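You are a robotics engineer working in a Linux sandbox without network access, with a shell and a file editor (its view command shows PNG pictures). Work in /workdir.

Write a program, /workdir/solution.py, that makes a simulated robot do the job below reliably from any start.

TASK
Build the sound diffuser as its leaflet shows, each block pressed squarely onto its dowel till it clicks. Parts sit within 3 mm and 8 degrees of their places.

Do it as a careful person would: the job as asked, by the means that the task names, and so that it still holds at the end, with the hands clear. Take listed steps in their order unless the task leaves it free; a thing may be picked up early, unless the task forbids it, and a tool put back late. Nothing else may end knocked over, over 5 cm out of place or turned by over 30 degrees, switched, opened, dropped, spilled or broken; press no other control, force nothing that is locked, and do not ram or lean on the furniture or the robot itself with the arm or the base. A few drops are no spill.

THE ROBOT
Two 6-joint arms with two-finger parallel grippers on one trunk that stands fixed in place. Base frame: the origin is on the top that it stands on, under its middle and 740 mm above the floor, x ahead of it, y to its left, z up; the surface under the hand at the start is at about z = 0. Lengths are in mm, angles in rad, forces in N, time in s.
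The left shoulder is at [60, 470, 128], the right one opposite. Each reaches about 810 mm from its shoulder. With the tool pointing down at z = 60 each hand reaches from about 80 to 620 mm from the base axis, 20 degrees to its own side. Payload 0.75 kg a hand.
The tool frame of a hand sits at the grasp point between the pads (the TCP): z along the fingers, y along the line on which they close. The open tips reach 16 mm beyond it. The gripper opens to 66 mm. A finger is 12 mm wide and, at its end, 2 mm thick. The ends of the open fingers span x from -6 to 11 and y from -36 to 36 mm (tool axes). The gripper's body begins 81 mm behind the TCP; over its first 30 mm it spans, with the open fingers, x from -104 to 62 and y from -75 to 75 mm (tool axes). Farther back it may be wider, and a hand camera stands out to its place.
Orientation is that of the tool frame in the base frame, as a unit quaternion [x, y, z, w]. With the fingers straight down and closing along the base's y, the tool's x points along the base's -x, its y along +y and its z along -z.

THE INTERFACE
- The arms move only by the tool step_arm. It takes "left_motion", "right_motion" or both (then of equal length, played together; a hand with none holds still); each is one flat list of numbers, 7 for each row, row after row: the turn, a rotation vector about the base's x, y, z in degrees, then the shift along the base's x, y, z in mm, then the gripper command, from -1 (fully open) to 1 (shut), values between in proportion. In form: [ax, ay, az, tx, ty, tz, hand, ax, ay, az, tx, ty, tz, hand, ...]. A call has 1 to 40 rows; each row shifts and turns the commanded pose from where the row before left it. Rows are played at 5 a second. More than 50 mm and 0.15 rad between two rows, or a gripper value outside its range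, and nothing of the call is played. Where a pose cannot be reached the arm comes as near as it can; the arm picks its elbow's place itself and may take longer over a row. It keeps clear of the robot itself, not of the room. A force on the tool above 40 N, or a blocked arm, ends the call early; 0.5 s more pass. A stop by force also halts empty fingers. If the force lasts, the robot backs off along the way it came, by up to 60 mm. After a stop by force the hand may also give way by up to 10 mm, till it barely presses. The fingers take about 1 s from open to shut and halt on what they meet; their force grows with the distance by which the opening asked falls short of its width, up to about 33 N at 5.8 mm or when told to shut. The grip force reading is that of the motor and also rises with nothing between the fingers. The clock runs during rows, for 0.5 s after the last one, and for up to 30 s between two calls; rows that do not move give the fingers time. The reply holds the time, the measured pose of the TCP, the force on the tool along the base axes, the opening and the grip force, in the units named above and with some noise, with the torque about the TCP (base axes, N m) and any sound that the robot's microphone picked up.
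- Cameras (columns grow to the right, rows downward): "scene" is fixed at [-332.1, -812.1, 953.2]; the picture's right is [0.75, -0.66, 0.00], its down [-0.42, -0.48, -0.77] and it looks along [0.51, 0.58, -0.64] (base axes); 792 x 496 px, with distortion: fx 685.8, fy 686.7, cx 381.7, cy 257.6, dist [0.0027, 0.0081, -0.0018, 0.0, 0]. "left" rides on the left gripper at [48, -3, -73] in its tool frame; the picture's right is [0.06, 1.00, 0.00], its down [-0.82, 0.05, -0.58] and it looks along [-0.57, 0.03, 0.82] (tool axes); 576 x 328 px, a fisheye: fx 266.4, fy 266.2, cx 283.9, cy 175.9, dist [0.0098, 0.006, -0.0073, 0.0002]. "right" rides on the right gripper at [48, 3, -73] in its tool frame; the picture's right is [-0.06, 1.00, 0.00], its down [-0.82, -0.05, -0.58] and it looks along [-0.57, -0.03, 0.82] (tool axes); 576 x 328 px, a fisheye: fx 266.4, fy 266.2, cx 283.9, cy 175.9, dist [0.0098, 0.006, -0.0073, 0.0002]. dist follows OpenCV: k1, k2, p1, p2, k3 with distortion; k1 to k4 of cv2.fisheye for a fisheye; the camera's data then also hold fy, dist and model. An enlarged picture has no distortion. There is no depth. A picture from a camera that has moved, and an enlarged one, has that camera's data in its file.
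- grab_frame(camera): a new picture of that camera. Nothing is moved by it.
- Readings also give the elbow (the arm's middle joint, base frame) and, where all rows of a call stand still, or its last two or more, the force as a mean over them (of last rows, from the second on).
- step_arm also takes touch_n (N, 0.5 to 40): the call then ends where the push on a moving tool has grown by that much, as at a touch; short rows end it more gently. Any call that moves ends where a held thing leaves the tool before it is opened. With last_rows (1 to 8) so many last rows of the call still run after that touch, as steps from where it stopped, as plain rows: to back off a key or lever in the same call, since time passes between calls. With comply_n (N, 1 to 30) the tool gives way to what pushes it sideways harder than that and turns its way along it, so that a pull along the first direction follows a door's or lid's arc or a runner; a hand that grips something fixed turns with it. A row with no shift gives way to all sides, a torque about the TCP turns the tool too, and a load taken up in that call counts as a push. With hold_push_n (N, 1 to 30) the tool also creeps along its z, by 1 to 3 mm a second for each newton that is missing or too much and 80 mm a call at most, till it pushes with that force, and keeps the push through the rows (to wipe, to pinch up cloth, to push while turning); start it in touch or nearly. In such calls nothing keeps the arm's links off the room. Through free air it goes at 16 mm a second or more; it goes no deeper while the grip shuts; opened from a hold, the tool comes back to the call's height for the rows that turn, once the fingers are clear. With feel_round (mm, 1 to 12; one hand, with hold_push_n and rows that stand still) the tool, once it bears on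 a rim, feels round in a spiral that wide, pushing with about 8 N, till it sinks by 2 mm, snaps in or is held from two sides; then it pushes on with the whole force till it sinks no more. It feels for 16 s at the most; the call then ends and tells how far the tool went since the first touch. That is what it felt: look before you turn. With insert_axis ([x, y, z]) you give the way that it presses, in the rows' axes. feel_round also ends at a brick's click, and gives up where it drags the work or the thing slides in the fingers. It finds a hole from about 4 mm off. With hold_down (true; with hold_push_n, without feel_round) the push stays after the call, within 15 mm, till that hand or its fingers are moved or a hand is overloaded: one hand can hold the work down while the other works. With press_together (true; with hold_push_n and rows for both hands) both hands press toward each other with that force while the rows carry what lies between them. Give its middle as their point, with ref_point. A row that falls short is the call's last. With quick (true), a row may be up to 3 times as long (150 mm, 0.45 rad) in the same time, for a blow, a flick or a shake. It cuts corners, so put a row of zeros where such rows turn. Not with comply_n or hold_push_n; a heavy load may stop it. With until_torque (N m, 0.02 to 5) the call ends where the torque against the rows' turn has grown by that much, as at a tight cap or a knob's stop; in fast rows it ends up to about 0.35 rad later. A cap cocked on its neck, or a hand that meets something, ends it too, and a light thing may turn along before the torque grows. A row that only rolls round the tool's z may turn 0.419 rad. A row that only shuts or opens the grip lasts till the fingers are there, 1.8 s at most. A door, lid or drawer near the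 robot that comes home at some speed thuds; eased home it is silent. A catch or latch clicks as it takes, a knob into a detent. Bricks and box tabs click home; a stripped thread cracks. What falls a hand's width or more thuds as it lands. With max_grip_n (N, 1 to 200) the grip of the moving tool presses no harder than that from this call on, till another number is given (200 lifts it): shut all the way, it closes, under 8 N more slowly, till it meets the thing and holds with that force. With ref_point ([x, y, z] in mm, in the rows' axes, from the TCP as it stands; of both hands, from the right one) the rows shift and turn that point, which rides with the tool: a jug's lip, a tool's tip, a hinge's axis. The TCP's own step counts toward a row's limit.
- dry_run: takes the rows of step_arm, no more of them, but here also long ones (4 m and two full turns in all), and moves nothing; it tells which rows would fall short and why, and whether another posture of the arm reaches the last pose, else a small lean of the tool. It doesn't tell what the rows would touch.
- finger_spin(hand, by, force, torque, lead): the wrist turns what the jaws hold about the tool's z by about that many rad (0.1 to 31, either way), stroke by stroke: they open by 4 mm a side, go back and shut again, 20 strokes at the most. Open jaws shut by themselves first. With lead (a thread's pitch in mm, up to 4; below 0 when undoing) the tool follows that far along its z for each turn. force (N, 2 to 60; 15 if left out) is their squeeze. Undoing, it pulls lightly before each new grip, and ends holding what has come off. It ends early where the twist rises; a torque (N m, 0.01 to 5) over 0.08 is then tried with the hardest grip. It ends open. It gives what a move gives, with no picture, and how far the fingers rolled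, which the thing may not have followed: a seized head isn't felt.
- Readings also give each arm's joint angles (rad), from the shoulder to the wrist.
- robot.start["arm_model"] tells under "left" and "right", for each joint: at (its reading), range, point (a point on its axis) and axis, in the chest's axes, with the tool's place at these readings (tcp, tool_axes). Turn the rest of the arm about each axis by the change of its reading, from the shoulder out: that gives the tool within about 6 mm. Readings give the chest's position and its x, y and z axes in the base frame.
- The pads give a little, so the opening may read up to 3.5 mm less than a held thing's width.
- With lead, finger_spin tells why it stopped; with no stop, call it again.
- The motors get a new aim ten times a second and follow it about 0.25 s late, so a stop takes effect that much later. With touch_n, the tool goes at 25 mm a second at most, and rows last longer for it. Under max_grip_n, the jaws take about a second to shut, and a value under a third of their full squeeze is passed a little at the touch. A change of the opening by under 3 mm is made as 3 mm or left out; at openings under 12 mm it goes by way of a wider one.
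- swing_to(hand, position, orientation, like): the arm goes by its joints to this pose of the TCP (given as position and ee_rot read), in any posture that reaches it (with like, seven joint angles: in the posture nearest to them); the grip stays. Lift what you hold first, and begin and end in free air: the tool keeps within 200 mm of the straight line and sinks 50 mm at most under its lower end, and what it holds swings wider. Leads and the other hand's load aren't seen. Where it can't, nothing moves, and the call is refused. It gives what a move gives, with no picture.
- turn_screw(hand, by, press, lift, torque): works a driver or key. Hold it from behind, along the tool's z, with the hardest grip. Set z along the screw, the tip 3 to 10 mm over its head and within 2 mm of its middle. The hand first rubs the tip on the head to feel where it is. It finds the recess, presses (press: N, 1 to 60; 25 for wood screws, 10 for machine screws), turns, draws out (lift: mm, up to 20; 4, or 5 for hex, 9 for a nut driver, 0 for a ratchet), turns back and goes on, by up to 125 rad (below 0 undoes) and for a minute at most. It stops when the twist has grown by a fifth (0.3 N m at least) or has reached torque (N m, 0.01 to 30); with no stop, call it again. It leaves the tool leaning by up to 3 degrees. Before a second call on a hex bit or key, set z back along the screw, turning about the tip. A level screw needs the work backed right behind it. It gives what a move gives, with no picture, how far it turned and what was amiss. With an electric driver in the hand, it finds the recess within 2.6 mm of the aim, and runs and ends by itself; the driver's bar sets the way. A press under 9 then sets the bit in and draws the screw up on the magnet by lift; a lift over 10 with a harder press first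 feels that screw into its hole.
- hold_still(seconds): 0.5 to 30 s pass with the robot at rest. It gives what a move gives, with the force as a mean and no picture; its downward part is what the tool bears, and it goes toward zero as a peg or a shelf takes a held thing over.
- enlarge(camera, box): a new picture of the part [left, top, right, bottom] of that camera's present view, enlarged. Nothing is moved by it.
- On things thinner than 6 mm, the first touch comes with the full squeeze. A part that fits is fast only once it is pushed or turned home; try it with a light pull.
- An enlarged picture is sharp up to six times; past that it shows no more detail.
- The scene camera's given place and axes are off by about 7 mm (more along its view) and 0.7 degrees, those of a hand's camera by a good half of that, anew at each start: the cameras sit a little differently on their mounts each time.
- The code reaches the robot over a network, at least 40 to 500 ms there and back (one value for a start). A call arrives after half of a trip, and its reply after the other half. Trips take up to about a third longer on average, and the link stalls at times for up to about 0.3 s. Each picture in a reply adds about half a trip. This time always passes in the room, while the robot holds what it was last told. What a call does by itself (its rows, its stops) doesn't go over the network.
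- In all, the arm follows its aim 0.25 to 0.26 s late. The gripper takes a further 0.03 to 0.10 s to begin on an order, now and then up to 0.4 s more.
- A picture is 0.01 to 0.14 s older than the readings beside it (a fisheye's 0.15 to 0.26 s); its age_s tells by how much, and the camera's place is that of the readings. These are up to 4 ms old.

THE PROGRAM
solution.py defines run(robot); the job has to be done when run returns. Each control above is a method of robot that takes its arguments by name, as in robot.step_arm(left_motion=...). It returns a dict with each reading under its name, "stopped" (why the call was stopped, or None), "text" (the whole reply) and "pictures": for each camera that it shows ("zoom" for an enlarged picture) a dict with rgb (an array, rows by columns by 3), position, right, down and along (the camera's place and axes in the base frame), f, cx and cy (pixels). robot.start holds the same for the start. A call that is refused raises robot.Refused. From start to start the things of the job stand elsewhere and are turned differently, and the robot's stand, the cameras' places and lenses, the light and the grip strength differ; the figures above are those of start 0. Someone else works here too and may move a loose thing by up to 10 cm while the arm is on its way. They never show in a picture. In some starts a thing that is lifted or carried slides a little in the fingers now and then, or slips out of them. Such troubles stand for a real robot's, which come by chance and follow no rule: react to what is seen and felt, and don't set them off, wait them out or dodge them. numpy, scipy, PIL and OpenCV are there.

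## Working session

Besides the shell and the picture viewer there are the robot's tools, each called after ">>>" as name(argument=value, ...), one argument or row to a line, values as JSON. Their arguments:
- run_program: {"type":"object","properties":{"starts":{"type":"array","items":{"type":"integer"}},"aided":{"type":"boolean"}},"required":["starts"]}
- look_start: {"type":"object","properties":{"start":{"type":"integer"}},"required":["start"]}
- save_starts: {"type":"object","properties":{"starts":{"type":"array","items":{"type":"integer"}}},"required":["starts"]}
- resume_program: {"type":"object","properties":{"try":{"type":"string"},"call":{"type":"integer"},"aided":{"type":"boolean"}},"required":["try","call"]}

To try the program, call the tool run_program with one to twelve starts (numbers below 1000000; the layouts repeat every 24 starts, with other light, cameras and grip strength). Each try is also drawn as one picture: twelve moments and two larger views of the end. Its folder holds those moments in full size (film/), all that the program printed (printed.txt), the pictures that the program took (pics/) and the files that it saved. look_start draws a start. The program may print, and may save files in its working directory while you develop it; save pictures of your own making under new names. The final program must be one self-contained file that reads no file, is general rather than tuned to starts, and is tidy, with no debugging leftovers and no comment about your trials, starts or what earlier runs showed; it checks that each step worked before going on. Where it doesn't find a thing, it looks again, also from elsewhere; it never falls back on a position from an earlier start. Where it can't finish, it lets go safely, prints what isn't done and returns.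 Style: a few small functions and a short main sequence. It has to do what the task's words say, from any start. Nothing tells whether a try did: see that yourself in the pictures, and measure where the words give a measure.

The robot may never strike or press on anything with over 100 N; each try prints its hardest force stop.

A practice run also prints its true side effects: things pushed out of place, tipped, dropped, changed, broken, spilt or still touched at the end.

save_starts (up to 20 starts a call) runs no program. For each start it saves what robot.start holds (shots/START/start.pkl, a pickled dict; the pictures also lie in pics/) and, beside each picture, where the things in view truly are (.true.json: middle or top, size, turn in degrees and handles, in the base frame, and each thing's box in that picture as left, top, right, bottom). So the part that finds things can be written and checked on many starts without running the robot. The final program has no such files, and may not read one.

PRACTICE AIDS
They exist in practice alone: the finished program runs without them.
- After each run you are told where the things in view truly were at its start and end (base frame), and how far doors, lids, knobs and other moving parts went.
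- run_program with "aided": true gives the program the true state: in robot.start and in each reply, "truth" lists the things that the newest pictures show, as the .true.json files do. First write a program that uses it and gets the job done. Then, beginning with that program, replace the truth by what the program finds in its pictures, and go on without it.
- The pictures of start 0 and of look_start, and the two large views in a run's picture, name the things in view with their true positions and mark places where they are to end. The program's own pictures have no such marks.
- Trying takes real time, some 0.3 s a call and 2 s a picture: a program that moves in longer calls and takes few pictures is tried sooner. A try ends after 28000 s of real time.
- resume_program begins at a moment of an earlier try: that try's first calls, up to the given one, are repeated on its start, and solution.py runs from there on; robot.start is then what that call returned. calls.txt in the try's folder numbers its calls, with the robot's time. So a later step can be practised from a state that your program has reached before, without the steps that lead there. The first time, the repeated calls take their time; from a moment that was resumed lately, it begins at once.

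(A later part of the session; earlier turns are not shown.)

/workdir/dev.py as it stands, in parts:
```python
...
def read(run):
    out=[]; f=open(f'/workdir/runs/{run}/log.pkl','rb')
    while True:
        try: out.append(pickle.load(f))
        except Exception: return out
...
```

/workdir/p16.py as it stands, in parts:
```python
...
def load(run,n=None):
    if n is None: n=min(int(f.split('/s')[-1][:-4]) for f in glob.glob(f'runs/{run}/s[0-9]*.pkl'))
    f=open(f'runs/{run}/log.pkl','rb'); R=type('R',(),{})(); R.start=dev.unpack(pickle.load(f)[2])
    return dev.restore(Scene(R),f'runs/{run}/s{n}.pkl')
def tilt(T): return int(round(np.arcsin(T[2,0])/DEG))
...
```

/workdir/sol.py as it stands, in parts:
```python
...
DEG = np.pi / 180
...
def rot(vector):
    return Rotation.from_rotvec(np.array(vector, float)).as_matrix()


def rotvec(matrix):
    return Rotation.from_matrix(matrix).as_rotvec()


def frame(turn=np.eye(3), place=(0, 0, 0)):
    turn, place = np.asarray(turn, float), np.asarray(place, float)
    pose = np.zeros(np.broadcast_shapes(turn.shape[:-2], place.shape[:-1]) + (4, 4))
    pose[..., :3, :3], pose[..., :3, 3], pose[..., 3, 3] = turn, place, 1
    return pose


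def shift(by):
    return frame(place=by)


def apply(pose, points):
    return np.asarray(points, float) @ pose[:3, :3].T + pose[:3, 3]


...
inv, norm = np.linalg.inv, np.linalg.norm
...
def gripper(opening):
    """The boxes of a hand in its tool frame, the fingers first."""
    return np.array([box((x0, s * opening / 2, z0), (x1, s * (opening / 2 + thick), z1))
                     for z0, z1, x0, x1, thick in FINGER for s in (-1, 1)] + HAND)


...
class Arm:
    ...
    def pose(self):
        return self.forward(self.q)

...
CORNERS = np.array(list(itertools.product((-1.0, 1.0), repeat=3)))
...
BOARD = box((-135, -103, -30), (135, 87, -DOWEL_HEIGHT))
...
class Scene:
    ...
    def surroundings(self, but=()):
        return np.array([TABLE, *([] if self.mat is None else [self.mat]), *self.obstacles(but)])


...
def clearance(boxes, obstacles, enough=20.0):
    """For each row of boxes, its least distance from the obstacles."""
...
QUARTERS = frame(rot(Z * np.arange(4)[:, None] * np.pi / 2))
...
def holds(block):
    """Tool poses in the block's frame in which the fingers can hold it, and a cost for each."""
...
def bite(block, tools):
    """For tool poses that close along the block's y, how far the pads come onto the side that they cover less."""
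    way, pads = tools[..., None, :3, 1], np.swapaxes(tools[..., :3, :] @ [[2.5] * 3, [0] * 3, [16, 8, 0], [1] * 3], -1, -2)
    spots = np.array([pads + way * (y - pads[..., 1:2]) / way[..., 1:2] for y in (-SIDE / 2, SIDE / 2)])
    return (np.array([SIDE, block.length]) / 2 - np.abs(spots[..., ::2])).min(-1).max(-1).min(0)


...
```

>>> run_program(
  starts=[38,40,41,42,47,50,51,55,56,60],
  aided=true,
)

```text
start 38: the program ran to its end; ended at 1769 s after 1287 calls; force stops 0; side effects: none; picture: runs/024_start38/film.png
truly, at the start (base frame, mm): diffuser panel middle [377.0, 26.0, 25.0], turned -90.0 degrees; red diffuser block middle [479.0, 280.0, 31.0], turned 142.0 degrees; yellow diffuser block middle [378.0, -256.0, 34.0], turned 145.0 degrees; black diffuser block middle [486.0, 432.0, 31.0], turned 54.0 degrees; white diffuser block middle [259.0, 340.0, 24.0], turned 44.0 degrees; teal diffuser block middle [395.0, -158.0, 31.0], turned 101.0 degrees; white diffuser block middle [338.0, 389.0, 24.0], turned -176.0 degrees; black diffuser block middle [478.0, -179.0, 64.0], turned -88.0 degrees; teal diffuser block middle [396.0, 311.0, 44.0], turned -93.0 degrees; red diffuser block middle [467.0, -299.0, 31.0], turned -108.0 degrees; yellow diffuser block middle [295.0, -358.0, 34.0], turned 180.0 degrees; teal diffuser block middle [412.0, -388.0, 31.0], turned -54.0 degrees; white diffuser block middle [252.0, 212.0, 24.0], turned 26.0 degrees; yellow diffuser block middle [318.0, -179.0, 34.0], turned -97.0 degrees; black diffuser block middle [495.0, 201.0, 31.0], turned -33.0 degrees; red diffuser block middle [397.0, 231.0, 54.0], turned -86.0 degrees
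truly, at the end (base frame, mm): diffuser panel middle [374.0, 27.0, 25.0], turned -89.0 degrees; red diffuser block middle [425.0, 120.0, 72.0], turned -88.0 degrees; yellow diffuser block middle [336.0, 26.0, 52.0], turned -88.0 degrees; black diffuser block middle [380.0, 73.0, 82.0], turned 91.0 degrees; white diffuser block middle [429.0, -17.0, 42.0], turned 1.0 degrees; teal diffuser block middle [382.0, 27.0, 62.0], turned 2.0 degrees; white diffuser block middle [379.0, 119.0, 42.0], turned -89.0 degrees; black diffuser block middle [428.0, 29.0, 82.0], turned 91.0 degrees; teal diffuser block middle [430.0, -63.0, 62.0], turned -178.0 degrees; red diffuser block middle [338.0, -66.0, 72.0], turned 2.0 degrees; yellow diffuser block middle [426.0, 75.0, 52.0], turned 1.0 degrees; teal diffuser block middle [333.0, 118.0, 62.0], turned -87.0 degrees; white diffuser block middle [334.0, 72.0, 42.0], turned -88.0 degrees; yellow diffuser block middle [384.0, -65.0, 52.0], turned -178.0 degrees; black diffuser block middle [337.0, -20.0, 82.0], turned -89.0 degrees; red diffuser block middle [383.0, -19.0, 72.0], turned 1.0 degrees
15 of 15 blocks have clicked home.

start 40: the program ran to its end; ended at 1671 s after 1136 calls; force stops 0; side effects: none; picture: runs/024_start40/film.png
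truly, at the start (base frame, mm): diffuser panel middle [391.0, 21.0, 25.0], turned 89.0 degrees; red diffuser block middle [416.0, 293.0, 31.0], turned -180.0 degrees; yellow diffuser block middle [488.0, -339.0, 34.0], turned -2.0 degrees; black diffuser block middle [486.0, 285.0, 64.0], turned -2.0 degrees; white diffuser block middle [205.0, 309.0, 24.0], turned -18.0 degrees; teal diffuser block middle [399.0, -289.0, 31.0], turned 133.0 degrees; white diffuser block middle [360.0, 412.0, 24.0], turned 13.0 degrees; black diffuser block middle [444.0, -178.0, 31.0], turned -142.0 degrees; teal diffuser block middle [284.0, 380.0, 31.0], turned -19.0 degrees; red diffuser block middle [470.0, -274.0, 54.0], turned -96.0 degrees; yellow diffuser block middle [390.0, -391.0, 34.0], turned 13.0 degrees; teal diffuser block middle [309.0, -357.0, 31.0], turned 127.0 degrees; white diffuser block middle [210.0, 204.0, 24.0], turned -138.0 degrees; yellow diffuser block middle [315.0, -227.0, 34.0], turned -13.0 degrees; black diffuser block middle [453.0, 215.0, 64.0], turned -79.0 degrees; red diffuser block middle [380.0, 205.0, 31.0], turned 35.0 degrees
truly, at the end (base frame, mm): diffuser panel middle [387.0, 20.0, 25.0], turned 89.0 degrees; red diffuser block middle [332.0, -71.0, 72.0], turned -91.0 degrees; yellow diffuser block middle [381.0, 112.0, 52.0], turned -91.0 degrees; black diffuser block middle [379.0, -26.0, 82.0], turned -92.0 degrees; white diffuser block middle [334.0, 67.0, 42.0], turned 89.0 degrees; teal diffuser block middle [424.0, -72.0, 62.0], turned 179.0 degrees; white diffuser block middle [425.0, -26.0, 42.0], turned -91.0 degrees; black diffuser block middle [333.0, 21.0, 82.0], turned -92.0 degrees; teal diffuser block middle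 [335.0, 113.0, 62.0], turned -90.0 degrees; red diffuser block middle [380.0, 66.0, 72.0], turned 179.0 degrees; yellow diffuser block middle [425.0, 20.0, 52.0], turned 0.0 degrees; teal diffuser block middle [379.0, 20.0, 62.0], turned -91.0 degrees; white diffuser block middle [378.0, -72.0, 42.0], turned 89.0 degrees; yellow diffuser block middle [333.0, -25.0, 52.0], turned 179.0 degrees; black diffuser block middle [426.0, 66.0, 82.0], turned -91.0 degrees; red diffuser block middle [427.0, 112.0, 72.0], turned -91.0 degrees
15 of 15 blocks have clicked home.

start 41: the program ran to its end; ended at 2494 s after 1425 calls; force stops 0; side effects: none; picture: runs/024_start41/film.png
truly, at the start (base frame, mm): diffuser panel middle [375.0, -80.0, 25.0], turned -90.0 degrees; red diffuser block middle [496.0, 196.0, 31.0], turned 8.0 degrees; yellow diffuser block middle [447.0, -444.0, 34.0], turned 178.0 degrees; black diffuser block middle [499.0, 328.0, 31.0], turned 51.0 degrees; white diffuser block middle [263.0, 139.0, 24.0], turned 1.0 degrees; teal diffuser block middle [442.0, -280.0, 31.0], turned 42.0 degrees; white diffuser block middle [404.0, 217.0, 24.0], turned -140.0 degrees; black diffuser block middle [510.0, -77.0, 31.0], turned -12.0 degrees; teal diffuser block middle [305.0, 330.0, 31.0], turned 116.0 degrees; red diffuser block middle [484.0, -377.0, 31.0], turned -65.0 degrees; yellow diffuser block middle [318.0, -418.0, 34.0], turned -136.0 degrees; teal diffuser block middle [330.0, -490.0, 31.0], turned -46.0 degrees; white diffuser block middle [281.0, 231.0, 24.0], turned 144.0 degrees; yellow diffuser block middle [344.0, -262.0, 34.0], turned 176.0 degrees; black diffuser block middle [479.0, 104.0, 31.0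], turned 75.0 degrees; red diffuser block middle [385.0, 99.0, 31.0], turned -13.0 degrees
truly, at the end (base frame, mm): diffuser panel middle [375.0, -80.0, 25.0], turned -90.0 degrees; red diffuser block middle [337.0, -172.0, 72.0], turned 180.0 degrees; yellow diffuser block middle [383.0, -172.0, 52.0], turned -90.0 degrees; black diffuser block middle [383.0, -34.0, 82.0], turned 0.0 degrees; white diffuser block middle [383.0, 12.0, 42.0], turned -180.0 degrees; teal diffuser block middle [429.0, -172.0, 62.0], turned 0.0 degrees; white diffuser block middle [337.0, -34.0, 42.0], turned 0.0 degrees; black diffuser block middle [510.0, -77.0, 31.0], turned -13.0 degrees; teal diffuser block middle [337.0, 12.0, 62.0], turned 0.0 degrees; red diffuser block middle [383.0, -126.0, 72.0], turned -91.0 degrees; yellow diffuser block middle [337.0, -80.0, 52.0], turned -1.0 degrees; teal diffuser block middle [383.0, -80.0, 62.0], turned -180.0 degrees; white diffuser block middle [429.0, -126.0, 42.0], turned 0.0 degrees; yellow diffuser block middle [429.0, -34.0, 52.0], turned 180.0 degrees; black diffuser block middle [429.0, -80.0, 82.0], turned 90.0 degrees; red diffuser block middle [429.0, 12.0, 72.0], turned 180.0 degrees
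Setback: the left arm cannot reach that far
Setback: something is in the way under the black block
Setback: no black block is in sight and in reach
Setback: no black block is in sight and in reach
Setback: no black block is in sight and in reach
Setback: no black block is in sight and in reach
Setback: no black block is in sight and in reach
Setback: no black block is in sight and in reach
Setback: no black block is in sight and in reach
Setback: no black block is in sight and in reach
Giving up: the black block for row 3, place 4 will not go home
Not done: the black block in row 3, place 4 is not on its dowel.
14 of 15 blocks have clicked home.

start 42: the program ran to its end; ended at 1849 s after 1120 calls; force stops 0; side effects: none; picture: runs/024_start42/film.png
truly, at the start (base frame, mm): diffuser panel middle [355.0, -80.0, 25.0], turned 129.0 degrees; red diffuser block middle [514.0, 207.0, 31.0], turned -14.0 degrees; yellow diffuser block middle [400.0, -397.0, 34.0], turned -12.0 degrees; black diffuser block middle [455.0, 314.0, 31.0], turned 141.0 degrees; white diffuser block middle [320.0, 122.0, 24.0], turned -95.0 degrees; teal diffuser block middle [396.0, -288.0, 44.0], turned -100.0 degrees; white diffuser block middle [339.0, 279.0, 24.0], turned 101.0 degrees; black diffuser block middle [494.0, -338.0, 31.0], turned -55.0 degrees; teal diffuser block middle [336.0, 205.0, 31.0], turned -20.0 degrees; red diffuser block middle [321.0, -355.0, 31.0], turned -155.0 degrees; yellow diffuser block middle [307.0, -440.0, 34.0], turned -25.0 degrees; teal diffuser block middle [446.0, -483.0, 31.0], turned -94.0 degrees; white diffuser block middle [237.0, 166.0, 24.0], turned -54.0 degrees; yellow diffuser block middle [316.0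, -288.0, 34.0], turned -98.0 degrees; black diffuser block middle [480.0, 121.0, 64.0], turned -82.0 degrees; red diffuser block middle [235.0, 251.0, 31.0], turned 111.0 degrees
truly, at the end (base frame, mm): diffuser panel middle [354.0, -82.0, 25.0], turned 129.0 degrees; red diffuser block middle [370.0, -187.0, 72.0], turned -141.0 degrees; yellow diffuser block middle [289.0, -16.0, 52.0], turned 129.0 degrees; black diffuser block middle [377.0, -122.0, 82.0], turned 39.0 degrees; white diffuser block middle [412.0, -93.0, 42.0], turned -50.0 degrees; teal diffuser block middle [441.0, -129.0, 62.0], turned 129.0 degrees; white diffuser block middle [406.0, -158.0, 42.0], turned 40.0 degrees; black diffuser block middle [312.0, -116.0, 82.0], turned -50.0 degrees; teal diffuser block middle [253.0, -45.0, 62.0], turned -50.0 degrees; red diffuser block middle [325.0, 14.0, 72.0], turned -50.0 degrees; yellow diffuser block middle [383.0, -57.0, 52.0], turned -141.0 degrees; teal diffuser block middle [347.0, -87.0, 62.0], turned -141.0 degrees; white diffuser block middle [283.0, -80.0, 42.0], turned -141.0 degrees; yellow diffuser block middle [341.0, -151.0, 52.0], turned 40.0 degrees; black diffuser block middle [354.0, -22.0, 82.0], turned -51.0 degrees; red diffuser block middle [318.0, -51.0, 72.0], turned -141.0 degrees
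15 of 15 blocks have clicked home.

start 47: the program ran to its end; ended at 1676 s after 1171 calls; force stops 0; side effects: none; picture: runs/024_start47/film.png
truly, at the start (base frame, mm): diffuser panel middle [375.0, 20.0, 25.0], turned -90.0 degrees; red diffuser block middle [512.0, 105.0, 31.0], turned 8.0 degrees; yellow diffuser block middle [463.0, -261.0, 34.0], turned -50.0 degrees; black diffuser block middle [422.0, 306.0, 31.0], turned -81.0 degrees; white diffuser block middle [237.0, 239.0, 24.0], turned 36.0 degrees; teal diffuser block middle [364.0, -280.0, 31.0], turned 140.0 degrees; white diffuser block middle [421.0, 424.0, 24.0], turned 8.0 degrees; black diffuser block middle [503.0, -182.0, 31.0], turned -27.0 degrees; teal diffuser block middle [323.0, 413.0, 31.0], turned 90.0 degrees; red diffuser block middle [348.0, -412.0, 30.0], turned -90.0 degrees; yellow diffuser block middle [280.0, -338.0, 34.0], turned 158.0 degrees; teal diffuser block middle [475.0, -345.0, 44.0], turned -87.0 degrees; white diffuser block middle [235.0, 156.0, 24.0], turned -55.0 degrees; yellow diffuser block middle [328.0, -165.0, 34.0], turned 151.0 degrees; black diffuser block middle [504.0, 310.0, 31.0], turned 3.0 degrees; red diffuser block middle [506.0, 215.0, 31.0], turned 21.0 degrees
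truly, at the end (base frame, mm): diffuser panel middle [374.0, 21.0, 25.0], turned -90.0 degrees; red diffuser block middle [428.0, 113.0, 72.0], turned -180.0 degrees; yellow diffuser block middle [383.0, -71.0, 52.0], turned 180.0 degrees; black diffuser block middle [428.0, 21.0, 82.0], turned -90.0 degrees; white diffuser block middle [336.0, 67.0, 42.0], turned -90.0 degrees; teal diffuser block middle [429.0, -71.0, 62.0], turned 1.0 degrees; white diffuser block middle [382.0, 113.0, 42.0], turned -89.0 degrees; black diffuser block middle [382.0, 67.0, 82.0], turned -89.0 degrees; teal diffuser block middle [336.0, 113.0, 62.0], turned 91.0 degrees; red diffuser block middle [382.0, -25.0, 72.0], turned -89.0 degrees; yellow diffuser block middle [428.0, 67.0, 52.0], turned 0.0 degrees; teal diffuser block middle [382.0, 21.0, 62.0], turned 0.0 degrees; white diffuser block middle [428.0, -25.0, 42.0], turned -90.0 degrees; yellow diffuser block middle [336.0, 21.0, 52.0], turned -180.0 degrees; black diffuser block middle [336.0, -25.0, 82.0], turned 0.0 degrees; red diffuser block middle [337.0, -71.0, 72.0], turned -180.0 degrees
15 of 15 blocks have clicked home.

start 50: the program ran to its end; ended at 1818 s after 1114 calls; force stops 0; side effects: none; picture: runs/024_start50/film.png
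truly, at the start (base frame, mm): diffuser panel middle [375.0, -80.0, 25.0], turned -90.0 degrees; red diffuser block middle [458.0, 262.0, 31.0], turned -4.0 degrees; yellow diffuser block middle [350.0, -358.0, 34.0], turned -66.0 degrees; black diffuser block middle [385.0, 114.0, 31.0], turned 13.0 degrees; white diffuser block middle [242.0, 127.0, 24.0], turned 87.0 degrees; teal diffuser block middle [329.0, -433.0, 31.0], turned 74.0 degrees; white diffuser block middle [369.0, 330.0, 24.0], turned 127.0 degrees; black diffuser block middle [466.0, -259.0, 31.0], turned -114.0 degrees; teal diffuser block middle [462.0, 331.0, 31.0], turned 111.0 degrees; red diffuser block middle [475.0, -365.0, 54.0], turned -98.0 degrees; yellow diffuser block middle [498.0, -455.0, 34.0], turned -94.0 degrees; teal diffuser block middle [387.0, -262.0, 31.0], turned -59.0 degrees; white diffuser block middle [297.0, 214.0, 24.0], turned -98.0 degrees; yellow diffuser block middle [315.0, -285.0, 34.0], turned -97.0 degrees; black diffuser block middle [482.0, 187.0, 31.0], turned 3.0 degrees; red diffuser block middle [230.0, 247.0, 31.0], turned -166.0 degrees
truly, at the end (base frame, mm): diffuser panel middle [375.0, -81.0, 25.0], turned -90.0 degrees; red diffuser block middle [337.0, -172.0, 72.0], turned 0.0 degrees; yellow diffuser block middle [337.0, -80.0, 52.0], turned 90.0 degrees; black diffuser block middle [429.0, -81.0, 82.0], turned -180.0 degrees; white diffuser block middle [337.0, -34.0, 42.0], turned 90.0 degrees; teal diffuser block middle [383.0, -81.0, 62.0], turned 0.0 degrees; white diffuser block middle [383.0, 11.0, 42.0], turned 89.0 degrees; black diffuser block middle [337.0, -126.0, 82.0], turned -90.0 degrees; teal diffuser block middle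 [337.0, 12.0, 62.0], turned -90.0 degrees; red diffuser block middle [429.0, 11.0, 72.0], turned -90.0 degrees; yellow diffuser block middle [383.0, -173.0, 52.0], turned 0.0 degrees; teal diffuser block middle [429.0, -173.0, 62.0], turned 0.0 degrees; white diffuser block middle [429.0, -127.0, 42.0], turned -1.0 degrees; yellow diffuser block middle [429.0, -35.0, 52.0], turned -90.0 degrees; black diffuser block middle [383.0, -35.0, 82.0], turned 90.0 degrees; red diffuser block middle [383.0, -127.0, 72.0], turned -90.0 degrees
15 of 15 blocks have clicked home.

start 51: the program ran to its end; ended at 1832 s after 1283 calls; force stops 0; side effects: none; picture: runs/024_start51/film.png
truly, at the start (base frame, mm): diffuser panel middle [375.0, -80.0, 25.0], turned -90.0 degrees; red diffuser block middle [483.0, 221.0, 31.0], turned -10.0 degrees; yellow diffuser block middle [367.0, -388.0, 34.0], turned -64.0 degrees; black diffuser block middle [405.0, 240.0, 31.0], turned 21.0 degrees; white diffuser block middle [227.0, 58.0, 24.0], turned -3.0 degrees; teal diffuser block middle [379.0, -260.0, 31.0], turned 70.0 degrees; white diffuser block middle [460.0, 357.0, 20.0], turned 102.0 degrees; black diffuser block middle [495.0, -301.0, 31.0], turned 46.0 degrees; teal diffuser block middle [315.0, 300.0, 31.0], turned -168.0 degrees; red diffuser block middle [475.0, -365.0, 54.0], turned -98.0 degrees; yellow diffuser block middle [514.0, -202.0, 34.0], turned 147.0 degrees; teal diffuser block middle [408.0, -489.0, 31.0], turned -92.0 degrees; white diffuser block middle [231.0, 234.0, 24.0], turned 98.0 degrees; yellow diffuser block middle [315.0, -285.0, 34.0], turned -97.0 degrees; black diffuser block middle [475.0, 125.0, 64.0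], turned -81.0 degrees; red diffuser block middle [395.0, 152.0, 31.0], turned 34.0 degrees
truly, at the end (base frame, mm): diffuser panel middle [375.0, -81.0, 25.0], turned -90.0 degrees; red diffuser block middle [336.0, -173.0, 72.0], turned 180.0 degrees; yellow diffuser block middle [337.0, -81.0, 52.0], turned 0.0 degrees; black diffuser block middle [429.0, -81.0, 82.0], turned 0.0 degrees; white diffuser block middle [337.0, -35.0, 42.0], turned 90.0 degrees; teal diffuser block middle [428.0, -173.0, 62.0], turned -89.0 degrees; white diffuser block middle [429.0, -127.0, 42.0], turned 90.0 degrees; black diffuser block middle [337.0, -127.0, 82.0], turned 179.0 degrees; teal diffuser block middle [337.0, 11.0, 62.0], turned -90.0 degrees; red diffuser block middle [429.0, 11.0, 72.0], turned 0.0 degrees; yellow diffuser block middle [382.0, -173.0, 52.0], turned 90.0 degrees; teal diffuser block middle [383.0, -81.0, 62.0], turned 0.0 degrees; white diffuser block middle [383.0, 11.0, 42.0], turned 180.0 degrees; yellow diffuser block middle [429.0, -35.0, 52.0], turned 0.0 degrees; black diffuser block middle [383.0, -35.0, 82.0], turned -1.0 degrees; red diffuser block middle [383.0, -127.0, 72.0], turned 91.0 degrees
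Setback: the right arm stopped in row 5 (right hand): the held thing left the tool; the commanded pose is now the measured one
15 of 15 blocks have clicked home.

start 55: the program ran to its end; ended at 1819 s after 1254 calls; force stops 0; side effects: none; picture: runs/024_start55/film.png
truly, at the start (base frame, mm): diffuser panel middle [397.0, 11.0, 25.0], turned -180.0 degrees; red diffuser block middle [499.0, 315.0, 31.0], turned -14.0 degrees; yellow diffuser block middle [410.0, -264.0, 34.0], turned -93.0 degrees; black diffuser block middle [489.0, 413.0, 31.0], turned 77.0 degrees; white diffuser block middle [288.0, 224.0, 24.0], turned 95.0 degrees; teal diffuser block middle [460.0, -187.0, 31.0], turned -79.0 degrees; white diffuser block middle [338.0, 400.0, 24.0], turned 103.0 degrees; black diffuser block middle [472.0, -283.0, 31.0], turned -79.0 degrees; teal diffuser block middle [405.0, 308.0, 44.0], turned -96.0 degrees; red diffuser block middle [446.0, -393.0, 31.0], turned -102.0 degrees; yellow diffuser block middle [363.0, -375.0, 34.0], turned 107.0 degrees; teal diffuser block middle [271.0, -331.0, 31.0], turned -46.0 degrees; white diffuser block middle [260.0, 324.0, 24.0], turned -130.0 degrees; yellow diffuser block middle [313.0, -169.0, 34.0], turned -172.0 degrees; black diffuser block middle [481.0, 224.0, 64.0], turned -84.0 degrees; red diffuser block middle [464.0, 149.0, 31.0], turned 167.0 degrees
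truly, at the end (base frame, mm): diffuser panel middle [396.0, 11.0, 25.0], turned -180.0 degrees; red diffuser block middle [350.0, 3.0, 72.0], turned -89.0 degrees; yellow diffuser block middle [304.0, 3.0, 52.0], turned -180.0 degrees; black diffuser block middle [349.0, 49.0, 82.0], turned -179.0 degrees; white diffuser block middle [350.0, -43.0, 42.0], turned 0.0 degrees; teal diffuser block middle [304.0, -43.0, 62.0], turned -90.0 degrees; white diffuser block middle [488.0, 4.0, 42.0], turned 91.0 degrees; black diffuser block middle [396.0, -43.0, 82.0], turned 1.0 degrees; teal diffuser block middle [487.0, 50.0, 62.0], turned 1.0 degrees; red diffuser block middle [303.0, 49.0, 72.0], turned -180.0 degrees; yellow diffuser block middle [395.0, 49.0, 52.0], turned -180.0 degrees; teal diffuser block middle [396.0, 3.0, 62.0], turned 91.0 degrees; white diffuser block middle [441.0, 50.0, 42.0], turned -179.0 degrees; yellow diffuser block middle [442.0, -42.0, 52.0], turned 89.0 degrees; black diffuser block middle [442.0, 4.0, 82.0], turned 179.0 degrees; red diffuser block middle [488.0, -42.0, 72.0], turned -91.0 degrees
Setback: the left arm stopped in row 5 (left hand): the held thing left the tool; the commanded pose is now the measured one
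Setback: the black block is no longer where it was
15 of 15 blocks have clicked home.

start 56: the program ran to its end; ended at 2014 s after 1180 calls; force stops 0; side effects: none; picture: runs/024_start56/film.png
truly, at the start (base frame, mm): diffuser panel middle [365.0, -109.0, 25.0], turned -178.0 degrees; red diffuser block middle [370.0, 32.0, 31.0], turned -29.0 degrees; yellow diffuser block middle [323.0, -446.0, 34.0], turned -49.0 degrees; black diffuser block middle [360.0, 150.0, 31.0], turned 164.0 degrees; white diffuser block middle [217.0, 135.0, 24.0], turned 114.0 degrees; teal diffuser block middle [387.0, -366.0, 31.0], turned -173.0 degrees; white diffuser block middle [299.0, 275.0, 24.0], turned 43.0 degrees; black diffuser block middle [475.0, -285.0, 64.0], turned -88.0 degrees; teal diffuser block middle [393.0, 250.0, 31.0], turned 12.0 degrees; red diffuser block middle [506.0, -371.0, 31.0], turned 14.0 degrees; yellow diffuser block middle [396.0, -498.0, 34.0], turned 153.0 degrees; teal diffuser block middle [495.0, -453.0, 31.0], turned -25.0 degrees; white diffuser block middle [217.0, 58.0, 24.0], turned 59.0 degrees; yellow diffuser block middle [344.0, -273.0, 34.0], turned 149.0 degrees; black diffuser block middle [462.0, 84.0, 31.0], turned 104.0 degrees; red diffuser block middle [479.0, 193.0, 31.0], turned 104.0 degrees
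truly, at the end (base frame, mm): diffuser panel middle [365.0, -109.0, 25.0], turned -178.0 degrees; red diffuser block middle [460.0, -159.0, 72.0], turned 3.0 degrees; yellow diffuser block middle [414.0, -161.0, 52.0], turned -87.0 degrees; black diffuser block middle [318.0, -73.0, 82.0], turned 92.0 degrees; white diffuser block middle [410.0, -69.0, 42.0], turned 3.0 degrees; teal diffuser block middle [456.0, -67.0, 62.0], turned -87.0 degrees; white diffuser block middle [322.0, -164.0, 42.0], turned -88.0 degrees; black diffuser block middle [412.0, -115.0, 82.0], turned 2.0 degrees; teal diffuser block middle [366.0, -117.0, 62.0], turned -86.0 degrees; red diffuser block middle [320.0, -119.0, 72.0], turned -177.0 degrees; yellow diffuser block middle [274.0, -121.0, 52.0], turned 3.0 degrees; teal diffuser block middle [276.0, -166.0, 62.0], turned -88.0 degrees; white diffuser block middle [458.0, -113.0, 42.0], turned -88.0 degrees; yellow diffuser block middle [364.0, -71.0, 52.0], turned 93.0 degrees; black diffuser block middle [368.0, -162.0, 82.0], turned 3.0 degrees; red diffuser block middle [272.0, -75.0, 72.0], turned 92.0 degrees
Setback: something is in the way under the teal block
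Setback: something is in the way under the teal block
Setback: something is in the way under the teal block
15 of 15 blocks have clicked home.

start 60: the program ran to its end; ended at 1801 s after 1239 calls; force stops 0; side effects: none; picture: runs/024_start60/film.png
truly, at the start (base frame, mm): diffuser panel middle [375.0, 20.0, 25.0], turned -90.0 degrees; red diffuser block middle [512.0, 376.0, 31.0], turned -8.0 degrees; yellow diffuser block middle [315.0, -311.0, 34.0], turned 107.0 degrees; black diffuser block middle [367.0, 239.0, 31.0], turned 82.0 degrees; white diffuser block middle [244.0, 197.0, 24.0], turned 20.0 degrees; teal diffuser block middle [434.0, -163.0, 31.0], turned -17.0 degrees; white diffuser block middle [279.0, 383.0, 24.0], turned 122.0 degrees; black diffuser block middle [508.0, -185.0, 31.0], turned 15.0 degrees; teal diffuser block middle [433.0, 203.0, 31.0], turned 162.0 degrees; red diffuser block middle [475.0, -350.0, 31.0], turned -84.0 degrees; yellow diffuser block middle [442.0, -238.0, 34.0], turned 91.0 degrees; teal diffuser block middle [313.0, -388.0, 31.0], turned -107.0 degrees; white diffuser block middle [246.0, 263.0, 24.0], turned 5.0 degrees; yellow diffuser block middle [335.0, -191.0, 34.0], turned 22.0 degrees; black diffuser block middle [499.0, 197.0, 31.0], turned 47.0 degrees; red diffuser block middle [390.0, 389.0, 31.0], turned 155.0 degrees
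truly, at the end (base frame, mm): diffuser panel middle [371.0, 19.0, 25.0], turned -89.0 degrees; red diffuser block middle [334.0, -74.0, 72.0], turned -90.0 degrees; yellow diffuser block middle [333.0, 18.0, 52.0], turned -89.0 degrees; black diffuser block middle [425.0, 20.0, 82.0], turned -90.0 degrees; white diffuser block middle [377.0, 111.0, 42.0], turned 91.0 degrees; teal diffuser block middle [331.0, 110.0, 62.0], turned 1.0 degrees; white diffuser block middle [426.0, -26.0, 42.0], turned 91.0 degrees; black diffuser block middle [378.0, 65.0, 82.0], turned 1.0 degrees; teal diffuser block middle [426.0, -72.0, 62.0], turned 1.0 degrees; red diffuser block middle [423.0, 112.0, 72.0], turned 1.0 degrees; yellow diffuser block middle [380.0, -73.0, 52.0], turned 1.0 degrees; teal diffuser block middle [379.0, 19.0, 62.0], turned -180.0 degrees; white diffuser block middle [332.0, 64.0, 42.0], turned -179.0 degrees; yellow diffuser block middle [424.0, 66.0, 52.0], turned -179.0 degrees; black diffuser block middle [334.0, -28.0, 82.0], turned -89.0 degrees; red diffuser block middle [380.0, -27.0, 72.0], turned 1.0 degrees
15 of 15 blocks have clicked home.
```

```bash
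cd /workdir && grep -n "URGENT\|survey\|>>>\|THOROUGH\|AGAIN" runs/024_start41/out.txt | cut -c1-200; grep -B8 -A10 "cannot reach" runs/024_start41/out.txt; grep -B8 -A6 "in the way" runs/024_start41/out.txt;  grep -B6 -A5 "in the way" runs/024_start56/out.txt
```

```text
2:80 survey 15 of 15 rss 239
24:161 >>> Setback: the left arm cannot reach that far
29:196 survey 13 of 13 rss 246
217:955 >>> Setback: something is in the way under the black block
225:1007 survey 3 of 3 rss 252
262:1185 >>> Setback: no black block is in sight and in reach
266:1219 survey 1 of 1 rss 256
268:1219 >>> Setback: no black block is in sight and in reach
272:1253 survey 1 of 1 rss 257
274:1253 >>> Setback: no black block is in sight and in reach
278:1287 survey 1 of 1 rss 257
280:1287 >>> Setback: no black block is in sight and in reach
284:1321 survey 1 of 1 rss 258
286:1321 >>> Setback: no black block is in sight and in reach
290:1355 survey 1 of 1 rss 258
292:1355 >>> Setback: no black block is in sight and in reach
296:1389 survey 1 of 1 rss 258
298:1389 >>> Setback: no black block is in sight and in reach
302:1423 survey 1 of 1 rss 258
304:1423 >>> Setback: no black block is in sight and in reach
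305:1423 >>> Giving up: the black block for row 3, place 4 will not go home
309:1425 >>> Not done: the black block in row 3, place 4 is not on its dowel.
310:1425 >>> 14 of 15 blocks have clicked home.
116  confirm [ 0.2 -0.2 -0.1 -0.4]
126  held q0.73 [-0.7 -0.4 -0.4  0.9] gap 43.2
126 seat [336.9 -37.1  50.7] tilt 1/0
128  held q0.74 [ 2.  -0.6 -0.  -0.5] gap 43.2
129  panel q0.81 [ 0.  -0.1  0.1  0.2  0.4 -0.9]
150  stall 3.6 from call 145 off [-0.4  0.6  3.6]
150  lowered True in 21 [ 0.1 -0.4  0.  -0.5  0.5  3.6]
160  press 14 calls 10 clicked True dz -4.4
161 >>> Setback: the left arm cannot reach that far
161 empty_hands
196  panel q0.55 [-0.2  0.5 -0.2 -0.4 -0.3 -0.3]
196  panel q0.58 [-0.1  0.2 -0.1  2.3 -1.8 -0.3]
196  panel q0.25 [-0.1  0.1 -0.2 -6.5  2.8  0.4]
196 survey 13 of 13 rss 246
196 --- dowel 3 white sim 395 real 673 cpu 56
198  hole 0.00
198 take left white S [281.8 229.6  24. ] tilt 0/0 open 66.0 cost 1.6 grasp [ 0.  0. 15.]
200  confirm [-0.1 -0.4 -0.3 -0.5]
210  held q0.76 [ 1.2 -0.5 -0.8  0.5] gap 43.2
926 --- dowel 6 black sim 1615 real 2444 cpu 92
929  hole 0.02
929 take left black L [501.1 325.9  32.3] tilt 15/0 open 66.0 cost 2.0 grasp [37.7  0.  15.1]
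931  confirm [-0.  -0.4 -0.2 -0.3]
941  held q0.94 [-0.5  0.   0.2  0.2] gap 43.2
941 set_down [166.2  17.6  55. ] tilt -74/1
944  held q0.86 [ 0.3 -6.   0.2 -2.1] gap 43.2
954  stall 20.1 from call 950 off [-0.2 -0.6 20.1]
955 >>> Setback: something is in the way under the black block
955 empty_hands
958  held q0.86 [0.4 6.1 0.7 1.4] gap 43.2
958 set_down [299.7 192.4  31. ] tilt 15/0
960  held q0.87 [-1.3  0.  -0.8  1.1] gap 43.2
971  stall 13.4 from call 966 off [ 0.  -0.1 13.4]
1007  panel q0.59 [-0.2  0.2  0.  -0.  -0.5  0.1]
422 take left teal L [399.7 248.4  30. ] tilt 0/1 open 60.0 cost 2.8 grasp [1. 0. 5.]
425  confirm [-0.4 -1.6  0.1 -0.5]
435  held q0.82 [-0.1 -0.6  0.8 -0.8] gap 43.3
435 set_down [282.  85.  31.] tilt 0/0
437  held q0.80 [-0.1 -0.1 -0.1 -0.1] gap 43.3
441  stall 37.5 from call 437 off [ 0.6 -0.5 37.5]
442 >>> Setback: something is in the way under the teal block
442 empty_hands
445  held q0.82 [ 0.   0.2 -0.   0.1] gap 43.3
445 set_down [282.  85.  31.] tilt 0/0
447  held q0.83 [ 0.2 -0.1 -0.  -0.1] gap 43.3
451  stall 37.3 from call 447 off [ 0.4 -0.5 37.3]
452 >>> Setback: something is in the way under the teal block
452 empty_hands
454  held q0.84 [-0.1  0.1  0.1 -0. ] gap 43.3
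454 set_down [282.  85.  31.] tilt 0/0
456  held q0.83 [-0.1 -0.3  0.2  0.3] gap 43.3
460  stall 37.0 from call 456 off [ 0.9 -1.  37. ]
461 >>> Setback: something is in the way under the teal block
461 empty_hands
463  held q0.81 [-0.7  0.2 -0.1 -0.4] gap 43.3
463 set_down [172. -47.  22.] tilt 1/0
465  held q0.81 [ 0.2 -0.1 -0.3  0.1] gap 43.3
476  stall 13.6 from call 471 off [-0.4 -2.1 13.6]
```

View /workdir/runs/024_start41/film.png

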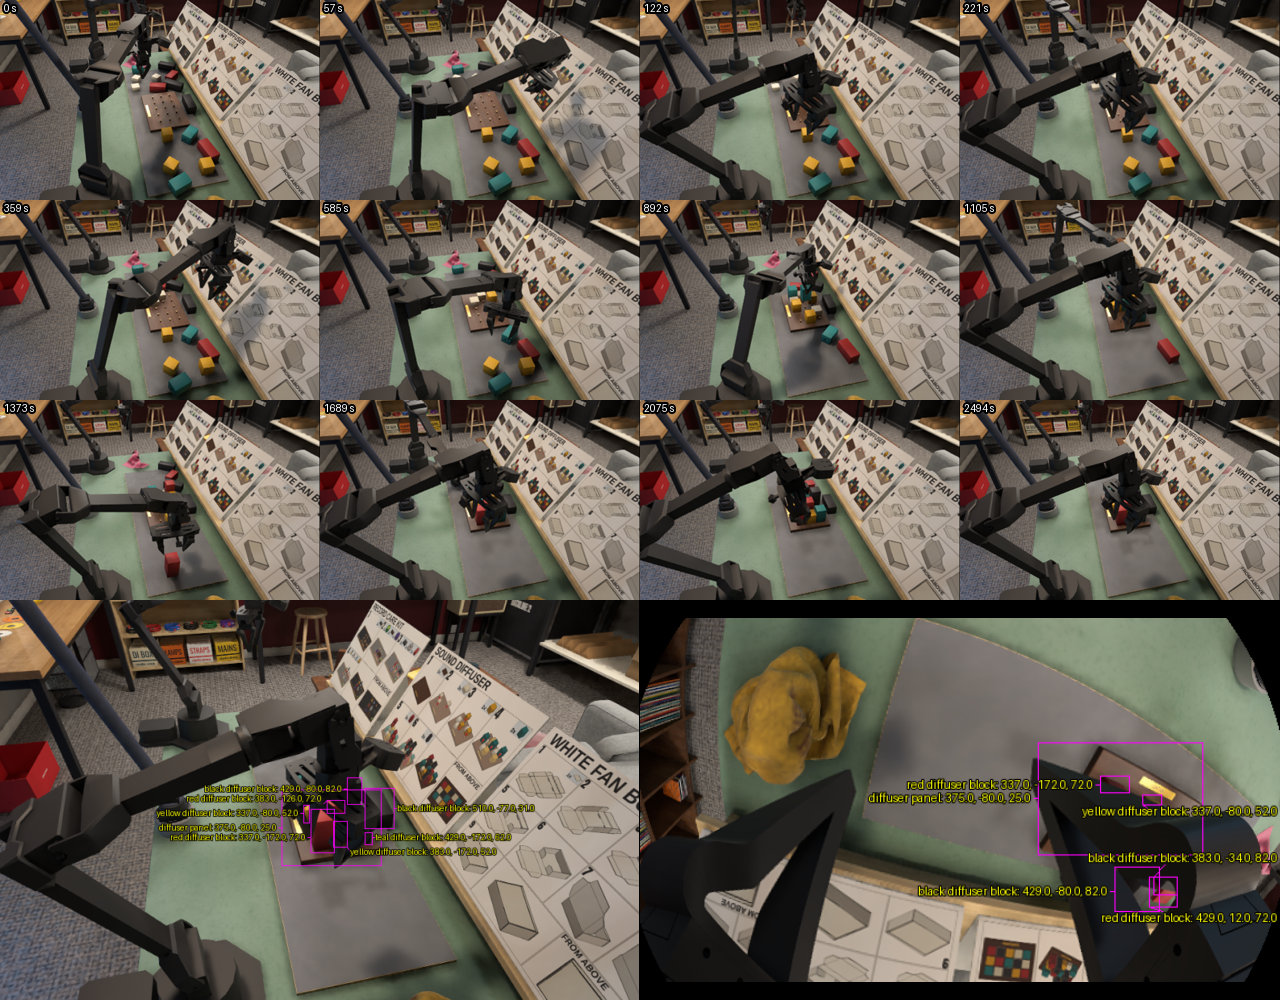

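```bash
cd /workdir && cat > u8.py <<'E'
from p16 import *
sc=load('024_start41'); b=min(sc.blocks,key=lambda b:norm(b.place-(510,-77,31))); print(b.place,b.pose[:3,2],sc.shelf[:3,3],rotvec(sc.shelf[:3,:3])/DEG,apply(sc.panel@BOARD,CORNERS).max(0),[ (o.colour,o.place) for o in sc.blocks if norm(o.place-b.place)<260])
sc.blocks=[]; O=sc.surroundings(); H,_=holds(b); res=[]; T0=(b.pose@QUARTERS[:,None]@H)
for lean in (-36,-32,-28,-24,-20,20,24,28,32,36):
  for aside in (-4,-2,0,2,4):
    for back in (0,4,8,12,16):
      T=T0@frame(rot(X*lean*DEG))@shift((0,-np.sign(lean)*aside,-back)); B=bite(b,inv(b.pose@QUARTERS[:,None])@T); ok=(B>4)&(T[...,2,2]<-.5); T=T[ok]; B=B[ok]
      if not len(T): continue
      for op in (54,58,62,66):
        h=T[:,None]@gripper(op); r=clearance(h,O); m=clearance(h,[b.solid]); i=np.minimum(r,m).argmax()
        res.append((min(r[i],m[i]),r[i],m[i],lean,aside,back,op,B[i],tilt(T[i])))
R=np.array(res); print(R[(-R[:,0]).argsort()[:12]])
E
python3 u8.py; python3 - <<'E'
import sys; sys.path.insert(0,'/workdir')
import dev,numpy as np
L=dev.read('024_start56')
for i in list(range(436,443)):
    n,k,r=L[i]
    if n=='step_arm':
        s='left' if 'left_motion' in k else 'right'; m=np.reshape(k[s+'_motion'],(-1,7))
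        print(i,s[0],len(m),m[:,3:6].sum(0).round(1),'pos',r[s+'_position'],'F',r[s+'_ft_force'],r[s+'_joint angles'])
    for t in r.get('truth',[]):
        if i==437 and np.hypot(t['centre'][0]-282,t['centre'][1]-85)<160: print(t['name'],t['centre'],t['yaw'],t['tilt'])
E
ls runs/024_start56/film runs/024_start56/pics | head -30; grep -n "^4[0-2][0-9] " runs/024_start56/out.txt
```

```text
[509.9 -79.5  31.8] [ 0.1  1.  -0. ] [540.   -4.7  85. ] [ 0.   0.  -0.5] [470.2  53.7  27.8] [('yellow', array([ 342.9, -263.9,   34.7])), ('red', array([385.9,  97.3,  31.5])), ('teal', array([ 440.7, -282.2,   31.5])), ('black', array([480. , 101.8,  31.4])), ('black', array([509.9, -79.5,  31.8]))]
[[  2.    2.8   2.  -24.    0.   16.   58.    7.2   0. ]
 [  2.    2.7   2.   24.    0.   16.   58.    7.2   0. ]
 [  1.6   1.6   1.6 -28.    2.   16.   58.    6.5 -15. ]
 [  1.6   2.1   1.6  28.    2.   16.   58.    5.3   0. ]
 [  1.6   1.7   1.6 -28.    0.   16.   58.    5.3   0. ]
 [  1.5   1.5   1.6  28.    0.   16.   58.    5.3   0. ]
 [  1.2   1.2   1.5 -28.    0.   12.   58.    9.8   0. ]
 [  1.1   1.1   2.5 -24.    2.   16.   58.    7.1  15. ]
 [  1.    1.    1.5  28.    0.   12.   58.    9.8   0. ]
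 [  1.    1.    4.  -24.    0.   16.   62.    7.2   0. ]
 [  1.    1.    1.6  28.    4.   16.   62.    5.3   0. ]
 [  1.    1.    1.6 -28.    4.   16.   62.    5.3   0. ]]
436 l 35 [-111.8 -163.4    0.3] pos [281.1, 90.5, 96.8] F [-1.7, 5.4, -1.2] [1.03, 0.361, 0.0, 1.518, 0.033, 1.304, 1.028]
red diffuser block [297.0, 55.0, 31.0] -27.0 90
black diffuser block [360.0, 150.0, 31.0] 162.0 90
teal diffuser block [279.0, 85.0, 93.0] -76.0 90
438 l 2 [ -4.3   1.4 -12.1] pos [277.2, 88.6, 88.6] F [0.2, 0.7, 1.1] [1.037, 0.361, 0.0, 1.546, 0.035, 1.262, 1.037]
439 l 2 [  4.6   4.  -10. ] pos [278.4, 90.6, 79.4] F [-1.0, -0.1, 5.1] [1.033, 0.37, 0.0, 1.567, 0.037, 1.237, 1.026]
440 l 2 [ -0.1  -0.1 -10. ] pos [278.5, 90.5, 79.3] F [-4.5, 5.9, 17.2] [1.033, 0.368, 0.0, 1.569, 0.037, 1.232, 1.026]
441 l 2 [-0.  -0.1  8. ] pos [278.7, 90.3, 79.3] F [-4.4, 6.3, 5.6] [1.031, 0.372, 0.0, 1.564, 0.037, 1.239, 1.026]
442 l 3 [ 0.6 -1.1 28.8] pos [277.9, 93.1, 90.9] F [0.3, 0.2, -5.5] [1.03, 0.363, 0.0, 1.539, 0.037, 1.293, 1.028]
runs/024_start56/film:
00_0s.png
01_68s.png
02_119s.png
03_205s.png
04_315s.png
05_487s.png
06_675s.png
07_930s.png
08_1145s.png
09_1425s.png
10_1665s.png
11_2014s.png

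runs/024_start56/pics:
000_left.json
000_left.png
000_right.json
000_right.png
000_scene.json
000_scene.png
003_zoom.json
003_zoom.png
006_zoom.json
006_zoom.png
009_zoom.json
009_zoom.png
012_zoom.json
012_zoom.png
014_zoom.json
93:415  lowered True in 19 [ 0.5 -0.1  0.4  0.3  0.8  0.9]
94:417  press 14 calls 2 clicked True dz -1.4
95:419 --- dowel 7 teal sim 734 real 1245 cpu 47
96:422  hole 0.71
97:422 take left teal L [399.7 248.4  30. ] tilt 0/1 open 60.0 cost 2.8 grasp [1. 0. 5.]
98:425  confirm [-0.4 -1.6  0.1 -0.5]
```

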